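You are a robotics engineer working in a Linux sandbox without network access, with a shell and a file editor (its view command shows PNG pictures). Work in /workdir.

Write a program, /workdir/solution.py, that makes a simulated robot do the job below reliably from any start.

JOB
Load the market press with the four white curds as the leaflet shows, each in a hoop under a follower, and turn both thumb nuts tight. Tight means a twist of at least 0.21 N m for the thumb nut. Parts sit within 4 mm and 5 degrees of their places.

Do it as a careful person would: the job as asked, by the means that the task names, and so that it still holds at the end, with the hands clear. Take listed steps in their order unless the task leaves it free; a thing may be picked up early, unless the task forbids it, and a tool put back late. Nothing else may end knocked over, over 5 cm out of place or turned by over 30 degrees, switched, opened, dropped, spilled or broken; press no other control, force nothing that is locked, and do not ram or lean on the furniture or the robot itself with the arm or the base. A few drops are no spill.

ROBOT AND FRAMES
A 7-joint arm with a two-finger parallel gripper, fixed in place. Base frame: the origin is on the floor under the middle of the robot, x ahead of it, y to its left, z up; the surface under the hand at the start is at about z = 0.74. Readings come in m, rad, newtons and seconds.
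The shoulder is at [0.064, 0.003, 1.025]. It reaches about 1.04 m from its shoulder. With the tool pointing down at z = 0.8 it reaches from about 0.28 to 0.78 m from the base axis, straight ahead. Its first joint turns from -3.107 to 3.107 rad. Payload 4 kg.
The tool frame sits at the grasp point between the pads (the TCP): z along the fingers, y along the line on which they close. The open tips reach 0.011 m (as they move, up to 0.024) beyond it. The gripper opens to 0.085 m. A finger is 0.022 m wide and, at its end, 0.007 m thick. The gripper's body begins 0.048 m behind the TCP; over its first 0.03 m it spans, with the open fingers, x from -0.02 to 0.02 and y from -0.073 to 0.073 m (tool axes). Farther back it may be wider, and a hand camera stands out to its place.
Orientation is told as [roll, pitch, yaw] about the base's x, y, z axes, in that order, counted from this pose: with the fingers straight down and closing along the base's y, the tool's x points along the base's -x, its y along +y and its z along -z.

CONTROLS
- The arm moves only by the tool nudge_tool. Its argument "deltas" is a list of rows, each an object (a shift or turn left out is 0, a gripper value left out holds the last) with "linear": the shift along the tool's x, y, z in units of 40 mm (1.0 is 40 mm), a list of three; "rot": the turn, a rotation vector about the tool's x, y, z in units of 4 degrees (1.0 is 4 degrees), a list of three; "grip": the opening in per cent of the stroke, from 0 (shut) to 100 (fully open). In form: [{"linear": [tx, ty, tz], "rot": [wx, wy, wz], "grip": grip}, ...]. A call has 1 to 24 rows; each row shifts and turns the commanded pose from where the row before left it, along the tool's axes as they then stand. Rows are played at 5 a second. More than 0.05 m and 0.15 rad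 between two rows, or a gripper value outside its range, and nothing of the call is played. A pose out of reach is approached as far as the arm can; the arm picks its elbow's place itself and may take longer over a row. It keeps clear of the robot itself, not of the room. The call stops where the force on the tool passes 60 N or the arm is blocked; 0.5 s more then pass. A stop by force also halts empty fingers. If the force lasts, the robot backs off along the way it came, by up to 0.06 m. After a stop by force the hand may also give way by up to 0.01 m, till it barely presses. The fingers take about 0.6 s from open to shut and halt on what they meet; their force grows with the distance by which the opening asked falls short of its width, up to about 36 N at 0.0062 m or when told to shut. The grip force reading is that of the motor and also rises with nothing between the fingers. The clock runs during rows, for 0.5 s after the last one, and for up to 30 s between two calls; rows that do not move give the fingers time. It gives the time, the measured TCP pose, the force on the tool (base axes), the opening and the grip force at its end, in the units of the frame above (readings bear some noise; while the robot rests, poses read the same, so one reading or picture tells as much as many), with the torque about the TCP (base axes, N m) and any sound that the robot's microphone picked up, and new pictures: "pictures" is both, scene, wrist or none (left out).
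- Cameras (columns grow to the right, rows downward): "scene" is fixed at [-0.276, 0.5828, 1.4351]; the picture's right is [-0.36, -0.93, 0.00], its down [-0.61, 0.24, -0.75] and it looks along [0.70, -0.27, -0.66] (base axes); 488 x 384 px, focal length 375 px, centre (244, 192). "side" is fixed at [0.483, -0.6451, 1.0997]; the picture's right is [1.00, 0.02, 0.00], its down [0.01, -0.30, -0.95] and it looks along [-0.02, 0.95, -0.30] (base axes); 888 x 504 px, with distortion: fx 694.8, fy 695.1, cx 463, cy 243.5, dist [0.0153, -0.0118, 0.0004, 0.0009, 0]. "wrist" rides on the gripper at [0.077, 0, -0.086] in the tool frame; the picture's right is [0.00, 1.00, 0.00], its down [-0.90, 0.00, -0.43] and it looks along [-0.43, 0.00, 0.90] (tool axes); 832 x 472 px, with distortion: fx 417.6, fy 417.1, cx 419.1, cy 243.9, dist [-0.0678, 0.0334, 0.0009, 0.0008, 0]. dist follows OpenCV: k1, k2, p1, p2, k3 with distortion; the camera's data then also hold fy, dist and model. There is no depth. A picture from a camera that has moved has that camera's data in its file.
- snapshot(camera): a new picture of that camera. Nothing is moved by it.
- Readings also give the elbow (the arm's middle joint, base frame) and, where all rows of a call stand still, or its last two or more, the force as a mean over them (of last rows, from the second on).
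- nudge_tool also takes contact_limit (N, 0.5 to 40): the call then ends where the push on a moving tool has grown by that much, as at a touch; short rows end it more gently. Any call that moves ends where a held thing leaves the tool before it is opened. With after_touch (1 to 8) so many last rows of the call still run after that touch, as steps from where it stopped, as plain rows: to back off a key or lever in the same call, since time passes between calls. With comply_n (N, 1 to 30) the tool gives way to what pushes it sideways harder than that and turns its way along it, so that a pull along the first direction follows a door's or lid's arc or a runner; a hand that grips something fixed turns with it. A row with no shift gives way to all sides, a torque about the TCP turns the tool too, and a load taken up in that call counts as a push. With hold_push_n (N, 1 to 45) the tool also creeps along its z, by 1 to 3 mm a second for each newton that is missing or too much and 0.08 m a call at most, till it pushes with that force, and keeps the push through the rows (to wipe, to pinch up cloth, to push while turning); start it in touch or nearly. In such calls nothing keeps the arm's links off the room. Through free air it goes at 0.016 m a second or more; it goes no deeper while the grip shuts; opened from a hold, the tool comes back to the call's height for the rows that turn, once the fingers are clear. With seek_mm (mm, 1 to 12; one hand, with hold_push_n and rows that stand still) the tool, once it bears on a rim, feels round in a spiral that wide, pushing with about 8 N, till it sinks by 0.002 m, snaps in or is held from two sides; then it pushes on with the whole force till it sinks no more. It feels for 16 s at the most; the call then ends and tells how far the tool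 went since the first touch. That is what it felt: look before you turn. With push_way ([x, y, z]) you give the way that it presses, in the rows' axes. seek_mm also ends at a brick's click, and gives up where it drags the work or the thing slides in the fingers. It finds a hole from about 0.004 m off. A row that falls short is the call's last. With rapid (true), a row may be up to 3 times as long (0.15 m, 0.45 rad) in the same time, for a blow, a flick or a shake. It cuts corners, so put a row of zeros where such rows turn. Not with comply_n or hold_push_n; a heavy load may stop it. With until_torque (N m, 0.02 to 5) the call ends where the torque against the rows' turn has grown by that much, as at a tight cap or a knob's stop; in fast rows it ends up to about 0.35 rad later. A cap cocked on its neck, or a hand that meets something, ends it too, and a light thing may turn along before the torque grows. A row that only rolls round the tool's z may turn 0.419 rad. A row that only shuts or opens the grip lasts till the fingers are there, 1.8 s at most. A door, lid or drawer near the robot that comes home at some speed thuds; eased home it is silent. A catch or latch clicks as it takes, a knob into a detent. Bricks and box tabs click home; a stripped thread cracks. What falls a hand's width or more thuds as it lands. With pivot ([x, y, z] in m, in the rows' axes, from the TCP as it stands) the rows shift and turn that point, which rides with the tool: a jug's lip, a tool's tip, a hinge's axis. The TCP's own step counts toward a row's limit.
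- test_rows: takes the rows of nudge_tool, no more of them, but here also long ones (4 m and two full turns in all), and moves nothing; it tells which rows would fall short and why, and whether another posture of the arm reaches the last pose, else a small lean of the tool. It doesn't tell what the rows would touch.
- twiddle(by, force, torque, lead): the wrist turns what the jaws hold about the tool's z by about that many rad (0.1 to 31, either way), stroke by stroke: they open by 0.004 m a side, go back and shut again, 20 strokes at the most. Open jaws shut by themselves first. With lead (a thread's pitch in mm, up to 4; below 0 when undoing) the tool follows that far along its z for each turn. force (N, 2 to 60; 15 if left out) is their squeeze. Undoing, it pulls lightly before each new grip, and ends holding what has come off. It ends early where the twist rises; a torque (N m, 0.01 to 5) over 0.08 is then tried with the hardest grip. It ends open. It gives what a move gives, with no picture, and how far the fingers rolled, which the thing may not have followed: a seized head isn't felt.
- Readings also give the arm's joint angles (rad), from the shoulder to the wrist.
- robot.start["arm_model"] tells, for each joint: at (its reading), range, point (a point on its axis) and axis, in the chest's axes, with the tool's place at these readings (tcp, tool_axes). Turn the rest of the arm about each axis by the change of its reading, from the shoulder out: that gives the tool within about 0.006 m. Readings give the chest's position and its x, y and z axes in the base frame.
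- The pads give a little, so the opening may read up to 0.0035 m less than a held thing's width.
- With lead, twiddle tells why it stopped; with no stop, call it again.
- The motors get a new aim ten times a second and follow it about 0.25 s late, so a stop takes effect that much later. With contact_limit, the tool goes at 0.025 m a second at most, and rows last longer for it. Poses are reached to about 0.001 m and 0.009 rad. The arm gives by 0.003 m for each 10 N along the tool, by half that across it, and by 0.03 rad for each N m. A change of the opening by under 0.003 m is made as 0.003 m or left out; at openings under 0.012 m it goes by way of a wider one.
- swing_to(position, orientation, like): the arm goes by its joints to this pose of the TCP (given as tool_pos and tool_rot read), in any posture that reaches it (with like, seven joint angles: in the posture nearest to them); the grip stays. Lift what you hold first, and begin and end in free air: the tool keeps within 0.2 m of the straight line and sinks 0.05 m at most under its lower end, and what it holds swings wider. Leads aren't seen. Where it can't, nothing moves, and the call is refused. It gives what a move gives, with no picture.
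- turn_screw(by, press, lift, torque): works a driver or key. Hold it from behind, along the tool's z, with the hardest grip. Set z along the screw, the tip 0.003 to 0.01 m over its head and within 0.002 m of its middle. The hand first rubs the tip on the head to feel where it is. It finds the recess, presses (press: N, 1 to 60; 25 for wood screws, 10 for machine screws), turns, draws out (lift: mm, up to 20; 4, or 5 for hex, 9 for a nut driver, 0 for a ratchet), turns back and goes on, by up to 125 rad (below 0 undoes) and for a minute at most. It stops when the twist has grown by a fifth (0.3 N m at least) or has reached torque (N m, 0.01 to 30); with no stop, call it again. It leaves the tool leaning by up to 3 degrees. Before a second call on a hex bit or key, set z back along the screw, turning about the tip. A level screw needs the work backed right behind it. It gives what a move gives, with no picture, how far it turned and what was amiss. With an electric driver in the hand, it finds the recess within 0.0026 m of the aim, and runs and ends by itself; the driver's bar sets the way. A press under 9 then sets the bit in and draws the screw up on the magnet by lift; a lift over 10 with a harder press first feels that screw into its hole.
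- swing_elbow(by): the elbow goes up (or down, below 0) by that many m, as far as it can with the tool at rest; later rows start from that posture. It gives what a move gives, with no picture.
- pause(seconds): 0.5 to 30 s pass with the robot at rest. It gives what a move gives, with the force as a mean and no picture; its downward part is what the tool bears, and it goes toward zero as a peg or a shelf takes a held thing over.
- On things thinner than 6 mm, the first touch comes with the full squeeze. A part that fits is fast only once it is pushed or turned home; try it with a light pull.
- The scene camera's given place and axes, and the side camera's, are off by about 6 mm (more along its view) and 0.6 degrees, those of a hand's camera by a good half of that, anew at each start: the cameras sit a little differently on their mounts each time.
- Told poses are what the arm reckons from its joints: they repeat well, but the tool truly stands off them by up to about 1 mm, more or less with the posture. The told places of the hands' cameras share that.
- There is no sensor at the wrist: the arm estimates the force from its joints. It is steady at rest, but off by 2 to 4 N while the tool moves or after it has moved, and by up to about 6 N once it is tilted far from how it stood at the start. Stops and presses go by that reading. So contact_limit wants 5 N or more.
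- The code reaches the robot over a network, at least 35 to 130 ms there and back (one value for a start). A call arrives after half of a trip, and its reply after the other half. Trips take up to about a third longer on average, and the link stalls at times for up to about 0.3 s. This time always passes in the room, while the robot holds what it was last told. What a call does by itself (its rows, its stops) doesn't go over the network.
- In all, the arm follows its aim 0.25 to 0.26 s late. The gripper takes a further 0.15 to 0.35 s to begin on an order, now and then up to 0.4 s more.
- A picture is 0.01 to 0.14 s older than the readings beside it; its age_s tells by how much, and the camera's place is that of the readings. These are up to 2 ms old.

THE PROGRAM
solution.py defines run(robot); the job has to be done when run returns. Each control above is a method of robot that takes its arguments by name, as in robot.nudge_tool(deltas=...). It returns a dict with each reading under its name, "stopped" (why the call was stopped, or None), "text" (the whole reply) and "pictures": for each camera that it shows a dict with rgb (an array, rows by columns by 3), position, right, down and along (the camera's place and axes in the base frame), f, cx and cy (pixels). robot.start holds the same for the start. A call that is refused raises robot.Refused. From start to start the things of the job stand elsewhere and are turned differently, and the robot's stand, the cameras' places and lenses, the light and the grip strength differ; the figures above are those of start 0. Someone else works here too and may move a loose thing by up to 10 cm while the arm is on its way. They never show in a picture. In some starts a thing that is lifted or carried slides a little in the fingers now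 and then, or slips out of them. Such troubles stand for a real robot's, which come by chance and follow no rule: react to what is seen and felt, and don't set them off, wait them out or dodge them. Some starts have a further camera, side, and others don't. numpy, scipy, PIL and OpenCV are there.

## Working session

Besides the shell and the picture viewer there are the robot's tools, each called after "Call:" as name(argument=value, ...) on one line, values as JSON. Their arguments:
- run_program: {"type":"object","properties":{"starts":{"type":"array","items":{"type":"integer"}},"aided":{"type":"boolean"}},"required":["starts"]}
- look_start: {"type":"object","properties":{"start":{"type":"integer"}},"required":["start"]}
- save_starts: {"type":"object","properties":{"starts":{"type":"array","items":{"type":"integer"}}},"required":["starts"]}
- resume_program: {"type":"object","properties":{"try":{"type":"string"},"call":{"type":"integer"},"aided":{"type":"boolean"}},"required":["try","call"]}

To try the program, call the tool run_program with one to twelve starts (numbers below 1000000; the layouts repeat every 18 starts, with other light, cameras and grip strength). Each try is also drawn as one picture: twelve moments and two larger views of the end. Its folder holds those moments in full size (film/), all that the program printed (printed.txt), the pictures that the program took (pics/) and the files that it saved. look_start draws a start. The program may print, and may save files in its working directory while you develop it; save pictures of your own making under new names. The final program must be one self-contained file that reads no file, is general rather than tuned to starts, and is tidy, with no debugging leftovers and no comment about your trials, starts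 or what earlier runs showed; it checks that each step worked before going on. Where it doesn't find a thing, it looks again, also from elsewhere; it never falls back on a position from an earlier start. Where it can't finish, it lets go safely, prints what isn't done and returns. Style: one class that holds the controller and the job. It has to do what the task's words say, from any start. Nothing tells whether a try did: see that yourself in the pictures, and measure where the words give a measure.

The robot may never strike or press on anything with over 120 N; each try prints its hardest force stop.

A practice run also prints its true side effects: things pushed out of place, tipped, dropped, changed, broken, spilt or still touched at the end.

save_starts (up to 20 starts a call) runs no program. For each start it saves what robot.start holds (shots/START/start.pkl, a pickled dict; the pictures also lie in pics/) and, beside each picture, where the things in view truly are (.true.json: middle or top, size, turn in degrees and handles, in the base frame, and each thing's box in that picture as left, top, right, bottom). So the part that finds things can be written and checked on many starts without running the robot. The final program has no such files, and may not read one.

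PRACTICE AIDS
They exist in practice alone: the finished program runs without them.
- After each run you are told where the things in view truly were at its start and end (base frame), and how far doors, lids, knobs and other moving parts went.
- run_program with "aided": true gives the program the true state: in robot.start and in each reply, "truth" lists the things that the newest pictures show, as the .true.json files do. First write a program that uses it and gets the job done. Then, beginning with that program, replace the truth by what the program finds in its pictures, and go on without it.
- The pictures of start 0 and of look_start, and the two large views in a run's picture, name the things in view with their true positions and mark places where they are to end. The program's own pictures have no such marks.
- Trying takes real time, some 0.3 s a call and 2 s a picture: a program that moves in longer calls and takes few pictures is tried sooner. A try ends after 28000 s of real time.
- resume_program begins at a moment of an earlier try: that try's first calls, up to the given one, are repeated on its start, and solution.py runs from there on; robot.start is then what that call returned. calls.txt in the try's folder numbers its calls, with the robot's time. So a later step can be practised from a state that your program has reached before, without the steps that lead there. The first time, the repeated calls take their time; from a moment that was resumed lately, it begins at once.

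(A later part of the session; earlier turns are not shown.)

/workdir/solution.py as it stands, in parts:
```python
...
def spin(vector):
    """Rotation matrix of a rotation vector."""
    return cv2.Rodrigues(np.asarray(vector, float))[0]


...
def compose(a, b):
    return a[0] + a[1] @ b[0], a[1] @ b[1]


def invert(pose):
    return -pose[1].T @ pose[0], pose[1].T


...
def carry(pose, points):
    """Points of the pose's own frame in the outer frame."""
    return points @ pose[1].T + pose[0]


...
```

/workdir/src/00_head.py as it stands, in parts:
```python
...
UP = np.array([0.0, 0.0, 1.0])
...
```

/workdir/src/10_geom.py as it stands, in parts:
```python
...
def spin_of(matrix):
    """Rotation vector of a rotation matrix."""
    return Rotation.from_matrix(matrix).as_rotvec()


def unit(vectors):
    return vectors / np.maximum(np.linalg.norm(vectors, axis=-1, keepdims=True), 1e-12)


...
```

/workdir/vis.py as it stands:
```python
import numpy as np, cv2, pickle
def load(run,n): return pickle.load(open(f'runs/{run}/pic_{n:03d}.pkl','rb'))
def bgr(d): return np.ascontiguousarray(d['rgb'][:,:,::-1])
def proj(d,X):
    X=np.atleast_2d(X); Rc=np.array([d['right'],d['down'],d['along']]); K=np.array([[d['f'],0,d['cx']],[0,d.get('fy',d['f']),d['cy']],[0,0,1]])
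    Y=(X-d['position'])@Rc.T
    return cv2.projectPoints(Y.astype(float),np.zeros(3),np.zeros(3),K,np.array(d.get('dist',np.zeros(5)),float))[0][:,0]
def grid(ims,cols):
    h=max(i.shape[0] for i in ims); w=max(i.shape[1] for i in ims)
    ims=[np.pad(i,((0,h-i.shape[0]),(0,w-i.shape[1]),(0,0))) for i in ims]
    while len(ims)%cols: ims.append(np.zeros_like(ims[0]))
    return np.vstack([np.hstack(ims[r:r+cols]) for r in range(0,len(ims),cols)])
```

View /workdir/v/a.png

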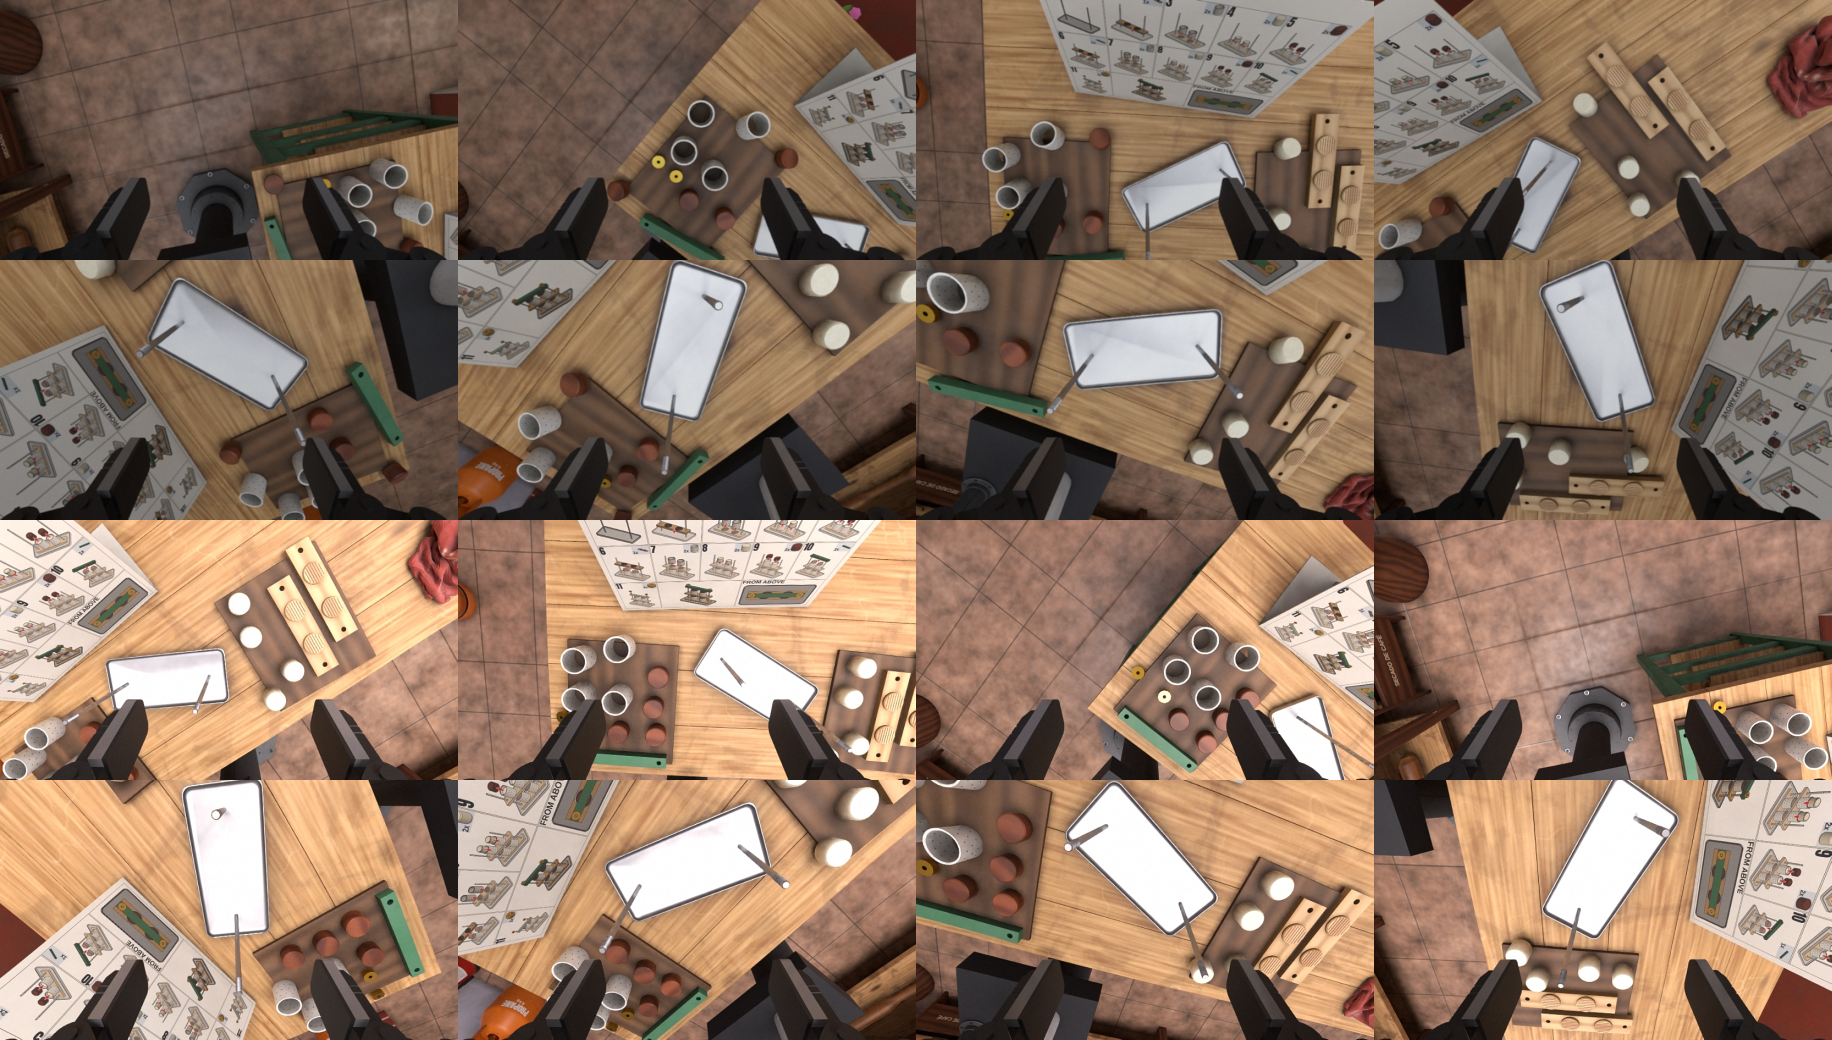

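```bash
cd /workdir
cat > src/20_view.py <<'E'

# ---------------------------------------------------------------- the hand

def fingertip(gap):
    """How far the fingertips reach beyond the tool point at this opening."""
    return np.sqrt(0.05715 ** 2 - (gap / 2 - 0.0053) ** 2) - 0.0324


def hand_boxes(gap):
    """The hand as boxes (lowest corner, highest corner) in the tool frame; the first six are the fingers."""
    tip, half = fingertip(gap), gap / 2
    finger = [(0.011, half + 0.008, tip - 0.012, tip), (0.011, half + 0.015, tip - 0.04, tip - 0.007),
              (0.018, half + 0.028, tip - 0.065, tip - 0.033)]
    boxes = [[(-x, half, back), (x, y, front)] for x, y, back, front in finger]
    boxes += [[(-x, -y, back), (x, -half, front)] for x, y, back, front in finger]
    boxes += [[(-0.020, -0.073, -0.090), (0.020, 0.073, -0.048)],
              [(-0.040, -0.022, -0.300), (0.040, 0.022, -0.085)],
              [(-0.031, -0.038, -0.300), (0.031, 0.038, -0.085)],
              [(0.030, -0.014, -0.125), (0.100, 0.014, -0.078)],
              [(0.030, -0.048, -0.165), (0.083, 0.048, -0.130)],
              [(-0.054, -0.015, -0.122), (-0.030, 0.015, -0.072)]]
    return np.array(boxes)


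def corners(box):
    return np.array(list(itertools.product(*np.transpose(box))))


# ---------------------------------------------------------------- pictures

def make_view(picture, gap):
    """A hand-camera picture with its lens, its told pose, and the pixels that the fingers leave free."""
    axes = Rotation.from_matrix(np.array([picture["right"], picture["down"], picture["along"]]).T).as_matrix()
    told = np.array(picture["position"], float), axes
    view = Record(told=told, pose=told, rgb=np.asarray(picture["rgb"], np.uint8), maps={}, table=None,
                  focal=np.array([picture["f"], picture.get("fy", picture["f"])]),
                  centre=np.array([picture["cx"], picture["cy"]]),
                  dist=np.array(picture.get("dist", np.zeros(5)), float))
    view.tool = compose(told, invert(CAMERA_MOUNT))
    view.smooth = cv2.GaussianBlur(view.rgb.astype(np.float32), (0, 0), 0.8)
    hidden = np.zeros(view.rgb.shape[:2], np.uint8)
    for box in hand_boxes(gap)[:6]:
        outline = cv2.convexHull(project(view, carry(view.tool, corners(box))).astype(np.int32))
        cv2.fillConvexPoly(hidden, outline, 1)
    near = cv2.dilate(hidden, np.ones((41, 41), np.uint8)) > 0
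    dark = view.smooth.max(axis=2) < 0.3 * np.percentile(view.smooth[..., 1], 85)
    hidden = cv2.dilate((hidden | (near & dark)).astype(np.uint8), np.ones((7, 7), np.uint8))
    hidden[:2] = hidden[-2:] = hidden[:, :2] = hidden[:, -2:] = 1
    view.free = (1 - hidden).astype(np.float32)
    return view


def project(view, points):
    """Pixels of points."""
    local = (points - view.pose[0]) @ view.pose[1]
    depth = np.maximum(local[..., 2], 0.005)
    x, y = local[..., 0] / depth, local[..., 1] / depth
    square = x * x + y * y
    k1, k2, p1, p2, k3 = view.dist
    gain = 1 + square * (k1 + square * (k2 + square * k3))
    bent = np.stack([x * gain + 2 * p1 * x * y + p2 * (square + 2 * x * x),
                     y * gain + 2 * p2 * x * y + p1 * (square + 2 * y * y)], axis=-1)
    return np.clip(bent * view.focal + view.centre, -9000, 9000)


def sight_lines(view, pixels):
    """Directions of pixels in the camera's axes, at depth 1."""
    matrix = np.array([[view.focal[0], 0, view.centre[0]], [0, view.focal[1], view.centre[1]], [0, 0, 1]])
    flat = cv2.undistortPoints(np.asarray(pixels, float).reshape(-1, 1, 2), matrix, view.dist)[:, 0]
    return np.c_[flat, np.ones(len(flat))]


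def on_level(view, pixels, height):
    """Where the pixels' lines of sight meet a level plane."""
    lines = sight_lines(view, pixels) @ view.pose[1].T
    return view.pose[0] + lines * ((height - view.pose[0][2]) / lines[:, 2:])


def sample(image, pixels):
    """The image at a rows x columns x 2 array of pixels; 0 outside it."""
    return cv2.remap(image, pixels.astype(np.float32), None, cv2.INTER_LINEAR)


def table_colour(views):
    """The median colour of the wooden table top, by which light and colour cast are judged."""
    pixels = np.concatenate([view.smooth[::4, ::4].reshape(-1, 3) for view in views]) + 1
    warm, yellow = np.log(pixels[:, 0] / pixels[:, 1]), np.log(pixels[:, 1] / pixels[:, 2])
    wood = pixels[(warm > 0.1) & (warm < 0.45) & (yellow > warm + 0.02) & (yellow < 0.6) & (pixels[:, 1] > 60)]
    return np.median(wood, axis=0)


def colour_map(view, colour):
    """For each pixel, how much it looks like this colour, from 0 to 1."""
    if not view.maps:
        def above(values, edge, soft=0.04):
            return np.clip(0.5 + (values - edge) / (2 * soft), 0, 1)

        level = np.log((cv2.GaussianBlur(view.smooth, (0, 0), 0.8) + 4) / (view.table + 4).astype(np.float32))
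        light = level[..., 1]
        warm, yellow = level[..., 0] - light + 0.26, light - level[..., 2] + 0.36
        grey = above(-warm, -0.13) * above(warm, -0.12) * above(light, -0.95, 0.15)
        clipped = above(view.smooth[..., 0], 248, 5)
        view.maps = {
            "white": grey * above(-yellow + 0.25 * warm, -0.24 + 0.08 * clipped) * above(yellow, -0.15),
            "red": above(warm - 0.5 * yellow, 0.245, 0.035) * above(warm - yellow, 0.12) * above(-light, 0.0, 0.1),
            "green": above(-warm, 0.13) * above(yellow, 0.02),
            "brass": above(yellow - warm, 0.3, 0.08) * above(yellow, 0.45, 0.08) * above(warm, -0.08),
            "wood": above(warm, 0.08) * above(yellow - warm, 0.0) * above(yellow, 0.22) * above(light, -0.4, 0.1)}
    return view.maps[colour]


def camera_correction(views):
    """How the camera truly sits against its told pose, from features that several views share."""
    sift, found = cv2.SIFT_create(2000, contrastThreshold=0.012), []
    for view in views:
        keys, marks = sift.detectAndCompute(cv2.cvtColor(view.rgb, cv2.COLOR_RGB2GRAY),
                                            cv2.erode(view.free.astype(np.uint8), np.ones((11, 11), np.uint8)))
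        found.append((sight_lines(view, np.array([key.pt for key in keys]) - 0.25), marks))
    pairs = [(i, j, found[i][0][best.queryIdx], found[j][0][best.trainIdx])
             for i, j in itertools.combinations(range(len(views)), 2)
             for best, second in cv2.BFMatcher().knnMatch(found[i][1], found[j][1], k=2)
             if best.distance < 0.8 * second.distance]
    first, second, lines_a, lines_b = map(np.array, zip(*pairs))
    places, axes = (np.array([view.told[k] for view in views]) for k in (0, 1))

    def misses(change):
        origin, turned = places + axes @ change[:3], axes @ spin(change[3:])
        a, b = np.einsum("nij,nj->ni", turned[first], lines_a), np.einsum("nij,nj->ni", turned[second], lines_b)
        base = origin[second] - origin[first]
        scale = np.hypot(np.linalg.norm(np.cross(base, a), axis=1), np.linalg.norm(np.cross(base, b), axis=1))
        return (np.cross(a, b) * base).sum(axis=1) / scale * views[0].focal[0]

    change = np.zeros(6)
    for pixels in (6.0, 2.0, 0.5):
        keep = np.abs(misses(change)) < 4 * pixels
        change = least_squares(lambda c: np.r_[misses(c)[keep], c / 0.02], change, loss="cauchy",
                               f_scale=pixels, x_scale=0.001).x
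    return change[:3], spin(change[3:])

E
cat > t_a.py <<'E'
import sys; sys.path.insert(0,'.')
from meas import *
D=[load(f'005_start{s}',n) for s in (3,8,12,16) for n in range(8)]+[load('004_start0',n) for n in range(22)]
M=Rot.from_matrix([d['R'].T@np.array([d['right'],d['down'],d['along']]).T for d in D]).mean().as_matrix()
print(np.round(M*1000,2),np.degrees(np.arctan2(-M[0,2],M[2,2])),np.arctan2(-M[0,2],M[2,2])*1000)
for k in range(4):
    A=np.vstack([np.c_[d['R'],np.eye(3)] for d in D[8*k:8*k+8]]); b=np.concatenate([d['position']-d['p'] for d in D[8*k:8*k+8]])
    print(np.linalg.lstsq(A,b)[0]*1000)
E
python3 t_a.py
```

```text
[[  -0.52 -902.57 -430.54]
 [1000.     -0.48   -0.2 ]
 [  -0.02 -430.54  902.57]] 25.501913794292413 445.0923612701625
[ 76.75   0.02 -86.29   0.55   0.51   0.49]
[ 76.88   0.07 -86.68   0.21  -0.65   0.3 ]
[ 76.88  -0.08 -85.75   0.1    0.72   1.06]
[ 76.75   0.07 -86.05   0.94   0.02   1.04]
```

```bash
cd /workdir; python3 - <<'E'
import re
s=open('src/20_view.py').read()
s=s.replace('def make_view(picture, gap):','def camera_pose(picture):\n    axes = np.array([picture["right"], picture["down"], picture["along"]]).T\n    return np.array(picture["position"], float), Rotation.from_matrix(axes).as_matrix()\n\n\ndef make_view(picture, mount, gap):')
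s=s.replace('''    axes = Rotation.from_matrix(np.array([picture["right"], picture["down"], picture["along"]]).T).as_matrix()
    told = np.array(picture["position"], float), axes
''','''    told = camera_pose(picture)
''').replace('invert(CAMERA_MOUNT)','invert(mount)')
open('src/20_view.py','w').write(s)
E
cat > tv.py <<'E'
import glob,pickle,os,sys,time
exec(''.join(open(f).read() for f in sorted(glob.glob('src/[0-4]*.py'))))
from vis import grid
np.set_printoptions(suppress=True,linewidth=200,precision=2)
c_,s_=np.cos(0.44509),np.sin(0.44509)
MOUNT=(np.array([0.0768,0,-0.0862]),np.array([[0,-c_,-s_],[1,0,0],[0,-s_,c_]]))
def views_of(run,cal=8):
    V=[]
    for f in sorted(glob.glob(f'runs/{run}/pic_*.pkl')):
        d=pickle.load(open(f,'rb')); v=make_view(d,MOUNT,d['gap']); v.tag=d['tag']; V.append(v)
    cf=f'runs/{run}/cal.pkl'
    if not os.path.exists(cf): pickle.dump(camera_correction(V[:cal]),open(cf,'wb'))
    fix=pickle.load(open(cf,'rb')); tab=table_colour(V[:cal])
    for v in V: v.pose=compose(v.told,fix); v.table=tab
    return V
def mapimg(v):
    im=v.rgb[:,:,::-1]*0.25
    for k,c in dict(white=(255,255,255),red=(0,0,255),green=(0,255,0),brass=(0,255,255),wood=(110,50,0)).items(): im=im+colour_map(v,k)[...,None]*np.array(c)*0.75
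    im[v.free==0]=(90,0,90)
    return np.clip(im,0,255).astype(np.uint8)
E
time python3 -c "
from tv import *
ims=[]
for s in [3,12,8,16]:
    V=views_of(f'005_start{s}'); f=pickle.load(open(f'runs/005_start{s}/cal.pkl','rb')); print(f[0]*1000,spin_of(f[1])*1000,V[0].table,len(V))
    if s in (3,12):
      for n in [2,6,9,12,20,-1]: ims.append(cv2.resize(mapimg(V[n]),None,fx=0.7,fy=0.7,interpolation=cv2.INTER_AREA))
cv2.imwrite('v/a.png',grid(ims,3))
"
```

```text
[ 1.58 -1.26 -5.22] [ 2.68  5.02 -1.72] [146.48 116.04  83.89] 35
[ 1.28 -3.08  4.89] [-6.98 -2.16  1.08] [230.   174.88 125.61] 25
[ 1.07 -1.06  0.01] [-5.45  0.17  4.16] [214.29 172.31 125.95] 32
[ 1.38  7.38 -6.09] [ 6.2  -5.28  1.88] [191.56 146.2  103.65] 33
real	0m14.716s
user	0m20.161s
sys	0m1.389s
```

View /workdir/v/a.png

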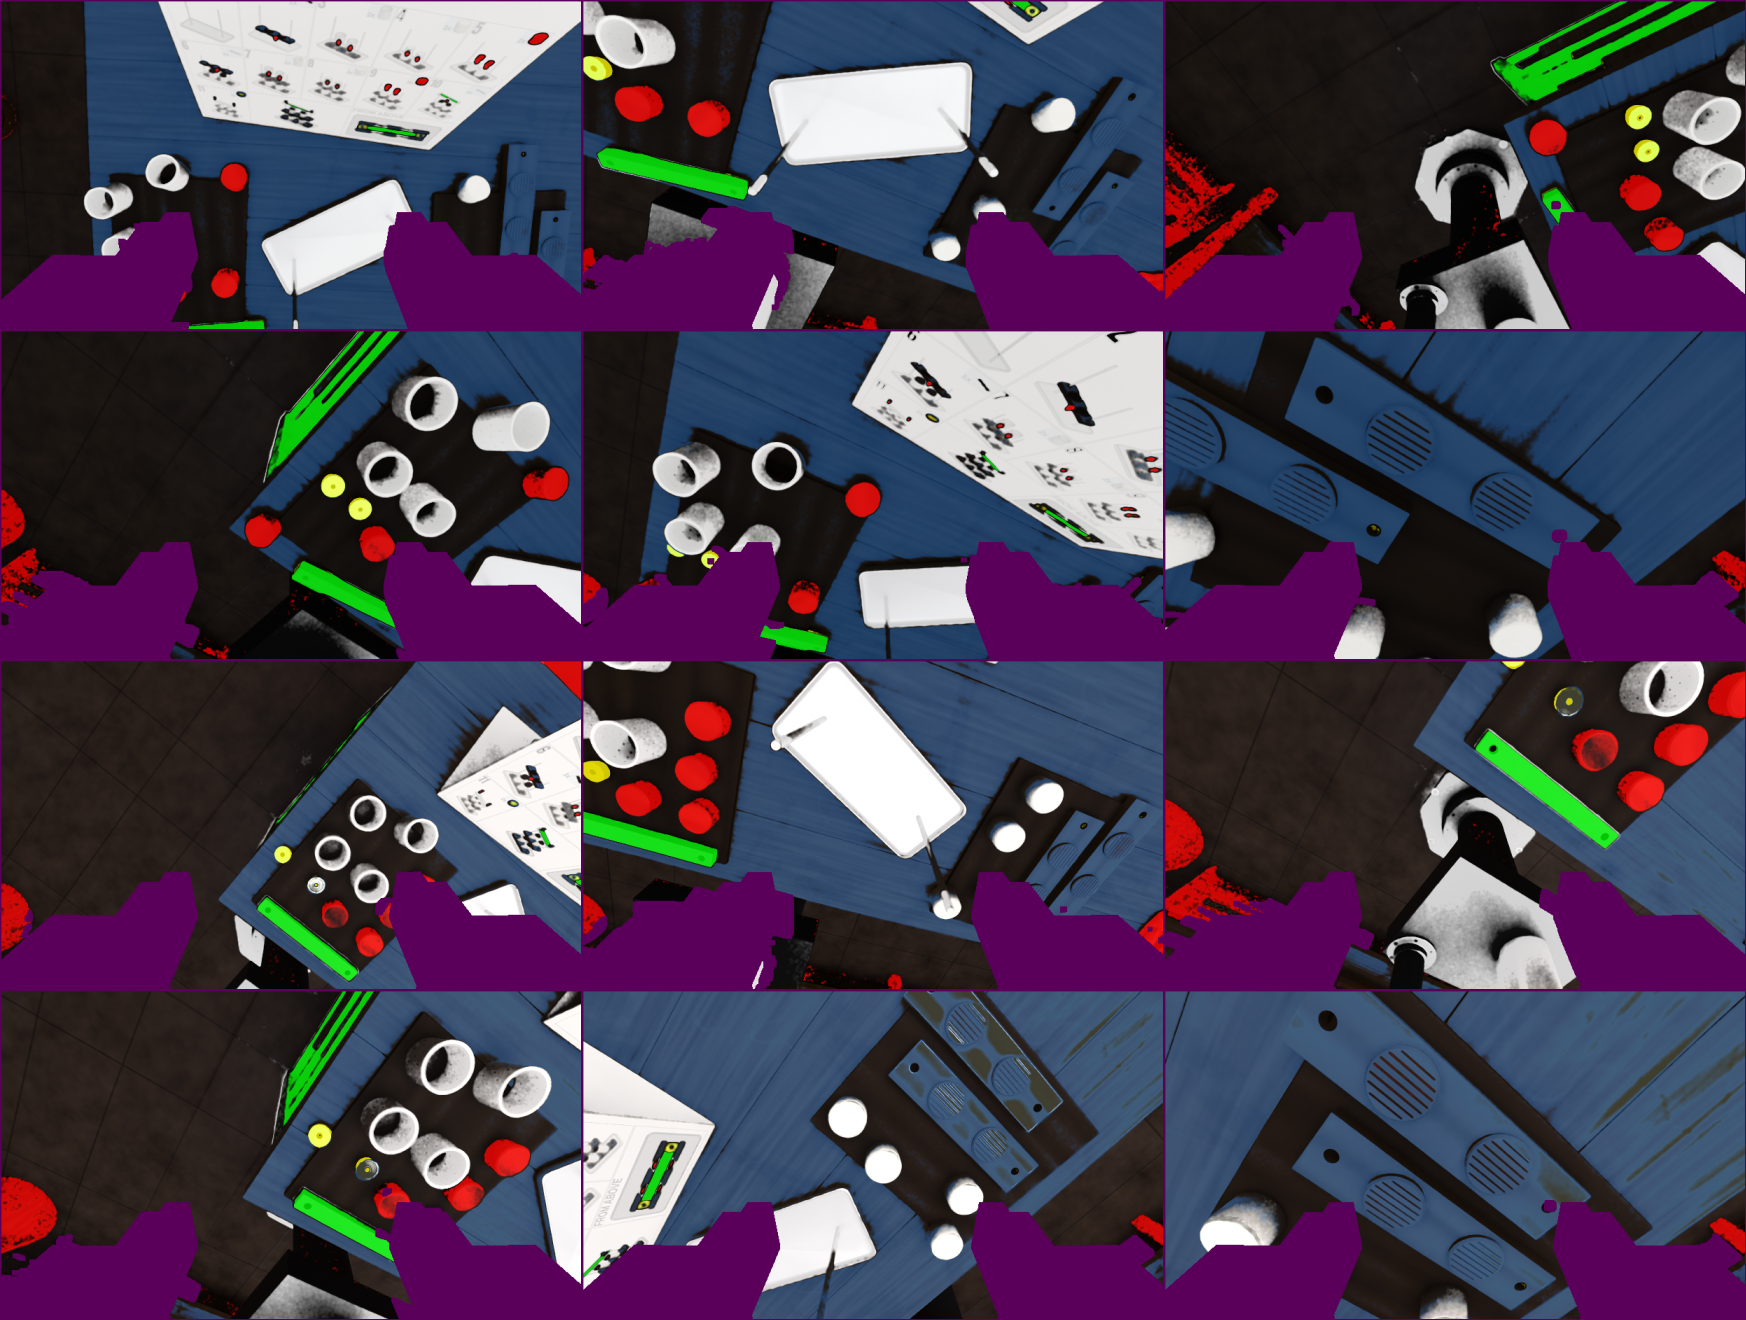

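```bash
cd /workdir; python3 - <<'E'
s=open('src/20_view.py').read()
s=s.replace('def make_view(picture, mount, gap):','def make_view(picture, camera, gap):')
s=s.replace('view = Record(told=told, pose=told, rgb=np.asarray(picture["rgb"], np.uint8), maps={}, table=None,','view = Record(told=told, pose=compose(told, camera.correction), tool=compose(told, invert(camera.mount)),\n                  rgb=np.asarray(picture["rgb"], np.uint8), maps={}, table=camera.table,')
s=s.replace('    view.tool = compose(told, invert(mount))\n','')
s=s.replace('''    near = cv2.dilate(hidden, np.ones((41, 41), np.uint8)) > 0
    dark = view.smooth.max(axis=2) < 0.3 * np.percentile(view.smooth[..., 1], 85)
    hidden = cv2.dilate((hidden | (near & dark)).astype(np.uint8), np.ones((7, 7), np.uint8))
''','''    hidden = cv2.dilate(hidden, np.ones((camera.margin, camera.margin), np.uint8))
''')
a=s.index('        grey = above('); b=s.index('    return view.maps[colour]')
s=s[:a]+'''        clipped = above(view.smooth[..., 0], 248, 5)
        glare = above(view.smooth[..., 1], 247, 4) * above(-view.smooth[..., 2], -218, 8)
        grey = above(-warm, -0.13) * above(warm, -0.12) * above(light, -0.95, 0.15) * above(yellow, -0.15)
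        closed = cv2.morphologyEx(level, cv2.MORPH_CLOSE, np.ones((21, 21), np.uint8))
        view.maps = {
            "white": grey * above(0.25 * warm - yellow, 0.08 * clipped - 0.24),
            "red": above(warm - 0.6 * yellow, 0.215, 0.035) * above(warm - yellow, 0.12) * above(-light, -0.1, 0.1),
            "green": above(-warm, 0.13) * above(yellow, 0.02),
            "brass": np.maximum(above(yellow - warm, 0.3, 0.08) * above(yellow, 0.45, 0.08) * above(warm, -0.08), glare),
            "groove": np.clip(2.5 * (closed[..., 1] - light) - 0.2, 0, 1) * above(closed[..., 1], -0.2, 0.1)
            * above(closed[..., 0] - closed[..., 2], -0.35)}
'''+s[b:]
open('src/20_view.py','w').write(s)
s=open('tv.py').read()
s=s.replace("""        d=pickle.load(open(f,'rb')); v=make_view(d,MOUNT,d['gap']); v.tag=d['tag']; V.append(v)""","""        V.append(pickle.load(open(f,'rb')))
    cam=Record(mount=MOUNT,correction=(np.zeros(3),np.eye(3)),table=None,margin=41); D=V; V=[make_view(d,cam,d['gap']) for d in D[:cal]]""")
s=s.replace("""    for v in V: v.pose=compose(v.told,fix); v.table=tab
""","""    cam=Record(mount=MOUNT,correction=fix,table=tab,margin=7); V=[make_view(d,cam,d['gap']) for d in D]
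    for v,d in zip(V,D): v.tag=d['tag']
""").replace('wood=(110,50,0)','groove=(255,100,0)')
s+='''
def draw(v,items,scale=1,crop=None):
    im=cv2.resize(v.rgb[:,:,::-1],None,fx=scale,fy=scale,interpolation=cv2.INTER_CUBIC)
    for shape,pose in items:
        c=contour(v,shape,pose)
        for u,k in zip(c.pixels,c.marked):
            cv2.circle(im,tuple(np.round(((u+0.5)*scale-0.5)*16).astype(int).tolist()),12,(255,0,255) if k else (0,255,0),-1,cv2.LINE_AA,4)
    if crop is not None:
        u=(project(v,items[0][1][0])*scale).astype(int); im=np.pad(im,((crop,crop),(crop,crop),(0,0))); u=np.clip(u,0,[832*scale,472*scale]).astype(int); im=im[u[1]:u[1]+2*crop,u[0]:u[0]+2*crop]
    return np.ascontiguousarray(im)
'''
open('tv.py','w').write(s)
E
cat > src/30_shapes.py <<'E'

# ---------------------------------------------------------------- the things of the job

def ring(radius, height, count=36, x=0.0):
    angles = (np.arange(count) + 0.5) * 2 * np.pi / count
    return np.c_[x + radius * np.cos(angles), radius * np.sin(angles), np.full(count, height)]


def block(x, y, low, high):
    return corners([(-x, -y, low), (x, y, high)])


def marks(points, darker, face):
    """Edges inside a thing's outline: points, the way to the darker side, and the face that must be seen."""
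    points = np.array(points, float)
    return np.stack([points, np.broadcast_to(darker, points.shape), np.broadcast_to(face, points.shape)], axis=1)


def rim_marks(radius, height, count=36):
    """A top edge above a darker wall."""
    return marks(ring(radius, height, count), ring(1, 0, count), unit(ring(1, 0.02, count)))


def hole_marks(radius, height, count=16, x=0.0):
    return marks(ring(radius, height, count, x), -ring(1, 0, count), UP)


def side_marks(length, width, height):
    """The long top edges of a beam, above its darker sides."""
    return [marks([(x, side * width, height) for x in np.linspace(-length, length, 24)], (0, side, 0), (0, side, 0))
            for side in (-1, 1)]


def groove_marks(height):
    """The grooves of a plank's two drain discs."""
    found = []
    for middle, k, side in itertools.product((-SEAT, SEAT), range(-3, 4), (-1, 1)):
        y = 0.00555 * k
        half = np.sqrt(0.0212 ** 2 - y ** 2)
        found.append(marks([(middle + x * half, y + side * 0.00065, height) for x in (-0.6, 0.6)], (0, -side, 0), UP))
        found.append(marks([(middle + side * half, y, height)], (-side, 0, 0), UP))
    return found


def both_ends(found):
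    return found + [mark * (1, -1, -1) for mark in found]


def make_shape(name, colour, pieces, edges, is_round=False):
    """A thing as convex pieces round its middle, with the edges that show inside its outline."""
    half = np.abs(pieces[0]).max(axis=0)
    if is_round:
        skin = np.concatenate([ring(half[0], z, 20) for z in np.linspace(-half[2], half[2], 5)] + [ring(0.008, half[2], 3)])
    else:
        skin = np.array(list(itertools.product(*(np.linspace(-h, h, int(h / 0.005) + 2) for h in half[:2]), (-half[2], half[2]))))
    return Record(name=name, colour=colour, pieces=pieces, half=half, is_round=is_round, skin=skin,
                  marks=np.concatenate(edges) if edges else np.zeros((0, 3, 3)))


def barrel(radius, height, end_radius, bevel):
    return np.concatenate([ring(r, side * z) for r, z in ((radius, height - bevel), (end_radius, height)) for side in (-1, 1)])


def tray_outline(inset, height):
    return np.concatenate([ring(0.018 - inset, height, 16) + (x * 0.122, y * 0.047, 0) for x in (-1, 1) for y in (-1, 1)])


TABLE, BOARD = 0.740, 0.750
ROD, SEAT = 0.098, 0.042
ROD_RADIUS, ROD_TOP = 0.004, 0.220
PLANK = make_shape("drain plank", "groove", [block(0.115, 0.028, -0.008, 0.008)],
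                   [hole_marks(0.0055, 0.008, x=x) for x in (-ROD, ROD)] + side_marks(0.11, 0.028, 0.008) + groove_marks(0.012))
BAR = make_shape("pressing bar", "green", [block(0.115, 0.014, -0.01, 0.01)],
                 both_ends([hole_marks(0.0055, 0.01, x=x) for x in (-ROD, ROD)] + side_marks(0.11, 0.014, 0.01)))
HOOP = make_shape("hoop", "white", [barrel(0.028, 0.027, 0.028, 0.001)],
                  both_ends([rim_marks(0.028, 0.027), hole_marks(0.025, 0.0258, 36)]), True)
CURD = make_shape("curd", "white", [barrel(0.023, 0.019, 0.021, 0.005)], both_ends([rim_marks(0.021, 0.019)]), True)
FOLLOWER = make_shape("follower", "red", [barrel(0.0235, 0.015, 0.0217, 0.002)], both_ends([rim_marks(0.0235, 0.013)]), True)
NUT = make_shape("thumb nut", "brass", [barrel(0.0152, 0.007, 0.0152, 0.001)],
                 both_ends([rim_marks(0.0152, 0.007, 24), hole_marks(0.0041, 0.007)]), True)
STAND = make_shape("press stand", "white",
                   [tray_outline(0, 0.012)] + [np.r_[ring(ROD_RADIUS, 0.12, 16, x), ring(ROD_RADIUS, ROD_TOP, 16, x)] for x in (-ROD, ROD)], [])
LEAFLET = make_shape("leaflet", "white", [block(0.21, 0.1485, -0.001, 0.001)], [])

E
cat > src/40_fit.py <<'E'

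# ---------------------------------------------------------------- finding things

def contour(view, shape, pose):
    """Points on the thing's outline and inner edges, their pixels, and the edges' normals in the picture."""
    points, normals = [], []
    for piece in shape.pieces:
        local = (carry(pose, piece) - view.pose[0]) @ view.pose[1]
        flat = local[:, :2] / np.maximum(local[:, 2:], 0.01)
        order = cv2.convexHull(flat.astype(np.float32), returnPoints=False)[:, 0]
        order = np.r_[order, order[0]]
        sides = np.diff(flat[order], axis=0)
        run = np.r_[0, np.cumsum(np.linalg.norm(sides, axis=1))]
        spots = np.linspace(0, run[-1], (60 if shape.is_round else 110) + 1)[:-1]
        side = np.searchsorted(run, spots, side="right") - 1
        share = ((spots - run[side]) / (run[side + 1] - run[side]))[:, None]
        points.append(carry(pose, piece[order[side]] * (1 - share) + piece[order[side + 1]] * share))
        normals.append(unit(sides[side][:, ::-1] * (1, -1)))
    outline_count = sum(map(len, points))
    inner, darker, face = carry(pose, shape.marks[:, 0]), *(shape.marks[:, k] @ pose[1].T for k in (1, 2))
    seen = (unit(view.pose[0] - inner) * face).sum(axis=1) > 0.08
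    inner, darker = inner[seen], darker[seen]
    here = project(view, inner)
    along = project(view, inner + 1e-4 * np.cross(darker, pose[1][:, 2])) - here
    across = unit(along[:, ::-1] * (1, -1))
    down = project(view, inner + 1e-4 * (darker - pose[1][:, 2] * (shape.marks[seen, 2, 2:] ** 2 < 0.5)
                                         * np.sign(shape.marks[seen, 0, 2:]))) - here
    points.append(inner)
    normals.append(across * np.sign((across * down).sum(axis=1))[:, None])
    points, normals = np.concatenate(points), np.concatenate(normals)
    return Record(points=points, pixels=project(view, points), normals=normals,
                  marked=np.arange(len(points)) >= outline_count)


def edge_profiles(view, shape, lines, reach):
    """Across each contour point: how strong an edge is at each pixel offset, by contrast and by colour."""
    offsets = np.arange(-reach - 2, reach + 3)
    pixels = lines.pixels[:, None] + lines.normals[:, None] * offsets[:, None]
    image = np.sqrt(sample(view.smooth, pixels) + 10)
    drop = (image[:, 1:-3] - image[:, 3:-1]) / np.sqrt(view.table[1] / 160)
    contrast = np.where(lines.marked[:, None], np.maximum(drop.mean(axis=2), 0), np.sqrt((drop ** 2).mean(axis=2)))
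    tint = sample(colour_map(view, shape.colour), pixels)
    step = np.maximum(tint[:, :-4] - tint[:, 4:], 0) * ~lines.marked[:, None] * (shape is not PLANK)
    free = sample(view.free, pixels) > 0.99
    free = free[:, :-4] & free[:, 4:]
    return contrast * free, step * free, free[:, reach]


def edge_offsets(view, shape, lines, reach):
    """For each contour point, how far off the best edge lies (pixels) and how much it counts."""
    contrast, step, free = edge_profiles(view, shape, lines, reach)
    offsets = np.arange(-reach, reach + 1)
    strength = contrast / (contrast + 1.0)
    if reach > 3 and shape is not PLANK:
        strength = np.where(lines.marked[:, None], 0.7 * strength, 0.3 * strength + step)
    best = np.argmax(strength * np.exp(-0.5 * (offsets / (1.0 * reach)) ** 2), axis=1)
    rows = np.arange(len(best))
    for _ in range(2):
        best = np.clip(best, 1, 2 * reach - 1)
        best = best + np.argmax([strength[rows, best + k] for k in (-1, 0, 1)], axis=0) - 1
    inside = (best > 0) & (best < 2 * reach)
    best = np.clip(best, 1, 2 * reach - 1)
    before, peak, after = ((contrast if reach <= 3 else strength)[rows, best + k] for k in (-1, 0, 1))
    fraction = np.clip(0.5 * (after - before) / np.maximum(2 * peak - before - after, 1e-6), -0.5, 0.5)
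    return offsets[best] + fraction, strength[rows, best] ** 2 * inside * free


def fit(views, shape, start, slack, reaches):
    """The pose near start whose contour lies on the pictures' edges.

    slack tells how far the pose may be off: three shifts and three turns. Each round looks as many
    pixels to both sides as its entry in reaches.
    """
    pose, stiffness = start, np.diag(1 / np.asarray(slack, float) ** 2)
    for reach in reaches:
        slopes, misses, weights = [], [], []
        for view in views:
            lines = contour(view, shape, pose)
            miss, weight = edge_offsets(view, shape, lines, reach)
            moved = project(view, lines.points[:, None] + 1e-4 * np.eye(3)) - lines.pixels[:, None]
            slope = np.einsum("nij,nj->ni", moved, lines.normals) / 1e-4
            slopes.append(np.c_[slope, np.cross(lines.points - pose[0], slope)])
            misses.append(miss)
            weights.append(weight)
        slope, miss, weight = map(np.concatenate, (slopes, misses, weights))
        back = np.r_[start[0] - pose[0], spin_of(start[1] @ pose[1].T)]
        change, width = np.zeros(6), max(0.6, 0.3 * reach - 0.3)
        for scale in (2.5, 1.5, 1.0, 1.0):
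            trust = weight / (1 + ((miss - slope @ change) / (scale * width)) ** 2) ** 2 / (2 * width) ** 2
            change = np.linalg.solve((slope.T * trust) @ slope + stiffness, (slope.T * trust) @ miss + stiffness @ back)
        pose = pose[0] + change[:3], spin(change[3:]) @ pose[1]
    return pose


def support(views, shape, pose):
    """The share of the thing's visible contour that the pictures bear out, from 0 to 1."""
    good, count = 0.0, 0
    for view in views:
        lines = contour(view, shape, pose)
        contrast, step, free = edge_profiles(view, shape, lines, 3)
        near = contrast[:, 2:5].max(axis=1)
        sharp = np.clip(near / 0.7, 0, 1) * (near >= 0.9 * contrast.max(axis=1))
        if shape is not PLANK:
            sharp = np.where(lines.marked, sharp, 0.5 * sharp + 0.5 * np.clip(1.6 * step[:, 2:5].max(axis=1), 0, 1))
        good, count = good + sharp[free].sum(), count + free.sum()
    return good / max(count, 40)


def visible_share(view, shape, pose):
    pixels = project(view, carry(pose, shape.skin[::3]))
    return sample(view.free, pixels[None]).mean()


def footprint(shape, angle, cell):
    """A filter that answers to the thing as it shows from above, turned by this angle."""
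    size = int((shape.half[0] + 0.03) / cell)
    u, v = np.meshgrid(*[np.arange(-size, size + 1) * cell] * 2)
    x, y = u * np.cos(angle) + v * np.sin(angle), v * np.cos(angle) - u * np.sin(angle)
    radius = np.hypot(x, y) / shape.half[0]
    beyond = np.maximum(np.abs(x) - shape.half[0], np.abs(y) - shape.half[1])
    if shape.is_round:
        inner = np.abs(radius - 0.92) < 0.09 if shape is HOOP else np.abs(radius - 0.6) < 0.25
        outer = np.abs(radius - 1.4) < 0.15
    elif shape is PLANK:
        holes, discs = np.hypot(np.abs(x) - ROD, y) < 0.006, np.hypot(np.abs(x) - SEAT, y) < 0.02
        inner, outer = 6.0 * holes + discs, (beyond < -0.003) & ~holes & ~discs
    elif shape is LEAFLET:
        inner = (np.abs(x) < 0.205) & (np.abs(y - 0.012) < 0.008)
        outer = (np.abs(x) < 0.205) & (np.abs(y + 0.012) < 0.008) | (np.abs(np.abs(x) - 0.228) < 0.012) & (np.abs(y) < 0.012)
    else:
        inner, outer = np.abs(beyond + 0.009) < 0.006, np.abs(beyond - 0.011) < 0.006
    return (inner / inner.sum() - outer / outer.sum()).astype(np.float32)


def hints(views, shape, height, middle, radius, count):
    """The likeliest places and yaws of a thing whose top is at this height."""
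    cell = 0.002 if shape.is_round else 0.003 if shape in (PLANK, BAR) else 0.005
    steps = np.arange(-radius - shape.half[0], radius + shape.half[0], cell)
    grid = np.stack([*np.meshgrid(middle[0] + steps, middle[1] + steps), np.full((len(steps),) * 2, height)], axis=-1)
    total, weight = np.zeros(grid.shape[:2], np.float32), np.zeros(grid.shape[:2], np.float32)
    for view in views:
        pixels = project(view, grid)
        steep = sample(view.free, pixels) * unit(view.pose[0] - grid)[..., 2].astype(np.float32) ** 8
        total += steep * sample(colour_map(view, shape.colour), pixels)
        weight += steep
    plan = total / (weight + 0.003)
    angles = [0.0] if shape.is_round else np.arange(0, 2 * np.pi if shape is LEAFLET else np.pi, np.pi / 36)
    answers = np.array([cv2.filter2D(plan, -1, footprint(shape, angle, cell)) for angle in angles])
    best, found = answers.max(axis=0), []
    best[np.linalg.norm(grid[..., :2] - middle[:2], axis=-1) > radius] = 0
    while len(found) < count and best.max() > 0.2:
        row, column = np.unravel_index(np.argmax(best), best.shape)
        found.append((grid[row, column], angles[np.argmax(answers[:, row, column])], best[row, column]))
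        cv2.circle(best, (int(column), int(row)), int(max(0.025, shape.half[1]) / cell), 0, -1)
    return found

E
python3 -c "
from tv import *
for s in [3,12,8,16]:
    V=views_of(f'005_start{s}'); T=pickle.load(open(f'runs/005_start{s}/truth.pkl','rb'))
    print('start',s)
    for sh,h,n in [(STAND,0.75,3),(LEAFLET,0.745,3),(PLANK,0.768,4),(BAR,0.768,3),(HOOP,0.8,8),(CURD,0.782,9),(FOLLOWER,0.776,6),(NUT,0.763,4)]:
        t0=time.time(); H=hints(V[:8],sh,h,np.array([0.3,0.1]),0.8,n); o=[]
        for p,a,sc in H:
            t=min(T,key=lambda t:np.linalg.norm(t['centre'][:2]-p[:2])); e=np.linalg.norm(t['centre'][:2]-p[:2])
            o.append('%.2f:%s'%(sc,t['name'][-4:]+'%d'%(e*1000) if e<0.03 else str(np.round(p[:2],2))))
        print(' ',sh.name,'%.1fs'%(time.time()-t0),*o)
"
```

```text
start 3
  press stand 0.7s 0.97:tand0 0.55:[ 0.43 -0.02] 0.54:[ 0.49 -0.13]
  leaflet 0.5s 0.92:[ 0.65 -0.01] 0.67:[ 0.41 -0.12] 0.66:[0.48 0.01]
  drain plank 1.0s 0.34:lank22 0.32:[ 0.34 -0.48] 0.31:lank3 0.31:[0.45 0.36]
  pressing bar 0.9s 0.96: bar1 0.84: bar24 0.83: bar25
  hoop 0.7s 0.96:hoop2 0.91:hoop1 0.87:hoop1 0.79:hoop4 0.61:[ 0.86 -0.39] 0.52:[0.06 0.38] 0.46:[0.86 0.08] 0.43:curd9
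  curd 0.7s 0.99:curd2 0.99:curd3 0.97:curd4 0.75:curd10 0.70:[0.04 0.32] 0.63:[0.08 0.42] 0.63:[ 0.11 -0.  ] 0.62:[ 0.87 -0.42] 0.55:[0.89 0.08]
  follower 0.7s 0.98:ower1 0.96:ower1 0.93:ower3 0.90:ower1 0.62:[0.9  0.23] 0.61:[-0.37  0.46]
  thumb nut 0.6s 1.00:[0.37 0.35] 0.99:[0.37 0.29] 0.20:[0.9  0.25]
start 12
  press stand 0.6s 0.96:tand2 0.51:[ 0.56 -0.08] 0.50:[ 0.5  -0.19]
  leaflet 0.6s 0.93:[ 0.68 -0.03] 0.65:[ 0.47 -0.09] 0.62:[ 0.56 -0.22]
  drain plank 1.0s 0.49:[ 0.5 -0.5] 0.37:[ 0.36 -0.48] 0.31:[ 0.43 -0.49] 0.30:[ 0.57 -0.51]
  pressing bar 0.9s 0.99: bar5 0.86: bar24 0.85: bar24
  hoop 0.6s 0.95:hoop0 0.92:hoop0 0.91:hoop0 0.81:hoop1 0.51:[0.06 0.38] 0.43:[ 0.94 -0.08] 0.42:[ 0.97 -0.32] 0.42:[0.17 0.38]
  curd 0.6s 1.00:curd3 1.00:curd3 0.99:curd1 0.99:curd2 0.69:[0.05 0.33] 0.64:[0.14 0.23] 0.63:[0.19 0.39] 0.57:[0.08 0.42] 0.52:[0.14 0.43]
  follower 0.6s 0.94:ower4 0.90:ower3 0.88:ower4 0.75:ower4 0.71:[0.94 0.16] 0.65:[-0.21  0.47]
  thumb nut 0.6s 0.98:[0.41 0.32] 0.51:lank20 0.46:[ 0.41 -0.55] 0.45:lank17
start 8
  press stand 0.6s 0.95:tand4 0.54:[0.5  0.35] 0.53:[0.41 0.26]
  leaflet 0.5s 0.93:[0.58 0.43] 0.71:[0.36 0.31] 0.66:[0.53 0.29]
  drain plank 0.9s 0.26:hoop7 0.23:lank2 0.22:lank0 0.21:[0.21 0.58]
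  pressing bar 0.9s 0.99: bar4 0.84: bar22 0.83:[0.13 0.38]
  hoop 0.6s 0.96:hoop1 0.95:hoop0 0.90:hoop0 0.90:hoop0 0.63:[0.06 0.38] 0.62:[0.52 0.73] 0.51:[0.64 0.65] 0.47:[ 0.31 -0.26]
  curd 0.6s 0.99:curd3 0.95:curd3 0.94:curd2 0.82:curd1 0.69:[ 0.26 -0.23] 0.58:[ 0.4  -0.24] 0.56:[ 0.41 -0.18] 0.54:[0.04 0.32] 0.53:[ 0.37 -0.27]
  follower 0.6s 0.96:ower3 0.95:ower1 0.92:ower2 0.76:ower3 0.65:[ 0.86 -0.31] 0.58:[ 0.31 -0.62]
  thumb nut 0.6s 0.57:[0.16 0.82] 0.25:[ 0.63 -0.05] 0.24:[ 0.61 -0.02] 0.23:lank20
start 16
  press stand 0.6s 0.89:tand2 0.52:[ 0.39 -0.12] 0.52:[ 0.34 -0.01]
  leaflet 0.5s 0.85:[ 0.64 -0.07] 0.68:[0.16 0.07] 0.66:[ 0.33 -0.16]
  drain plank 0.9s 0.43:[ 0.4  -0.45] 0.33:[ 0.3  -0.47] 0.32:[ 0.35 -0.45] 0.32:[ 0.34 -0.49]
  pressing bar 0.9s 0.99: bar0 0.87: bar24 0.85: bar24
  hoop 0.6s 0.98:hoop3 0.91:hoop3 0.88:hoop0 0.84:hoop4 0.51:[0.06 0.37] 0.45:[ 0.85 -0.39] 0.44:[ 0.95 -0.07] 0.42:curd10
  curd 0.6s 0.97:curd4 0.96:curd5 0.96:curd4 0.96:curd4 0.65:[0.04 0.31] 0.61:[0.08 0.41] 0.57:[0.14 0.42] 0.56:[ 0.87 -0.41] 0.51:[0.29 0.02]
  follower 0.6s 0.99:ower2 0.96:ower2 0.94:ower2 0.88:ower2 0.66:[0.9  0.22] 0.59:[0.9  0.09]
  thumb nut 0.5s 0.99:[0.35 0.35] 0.96:[0.33 0.3 ]
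```

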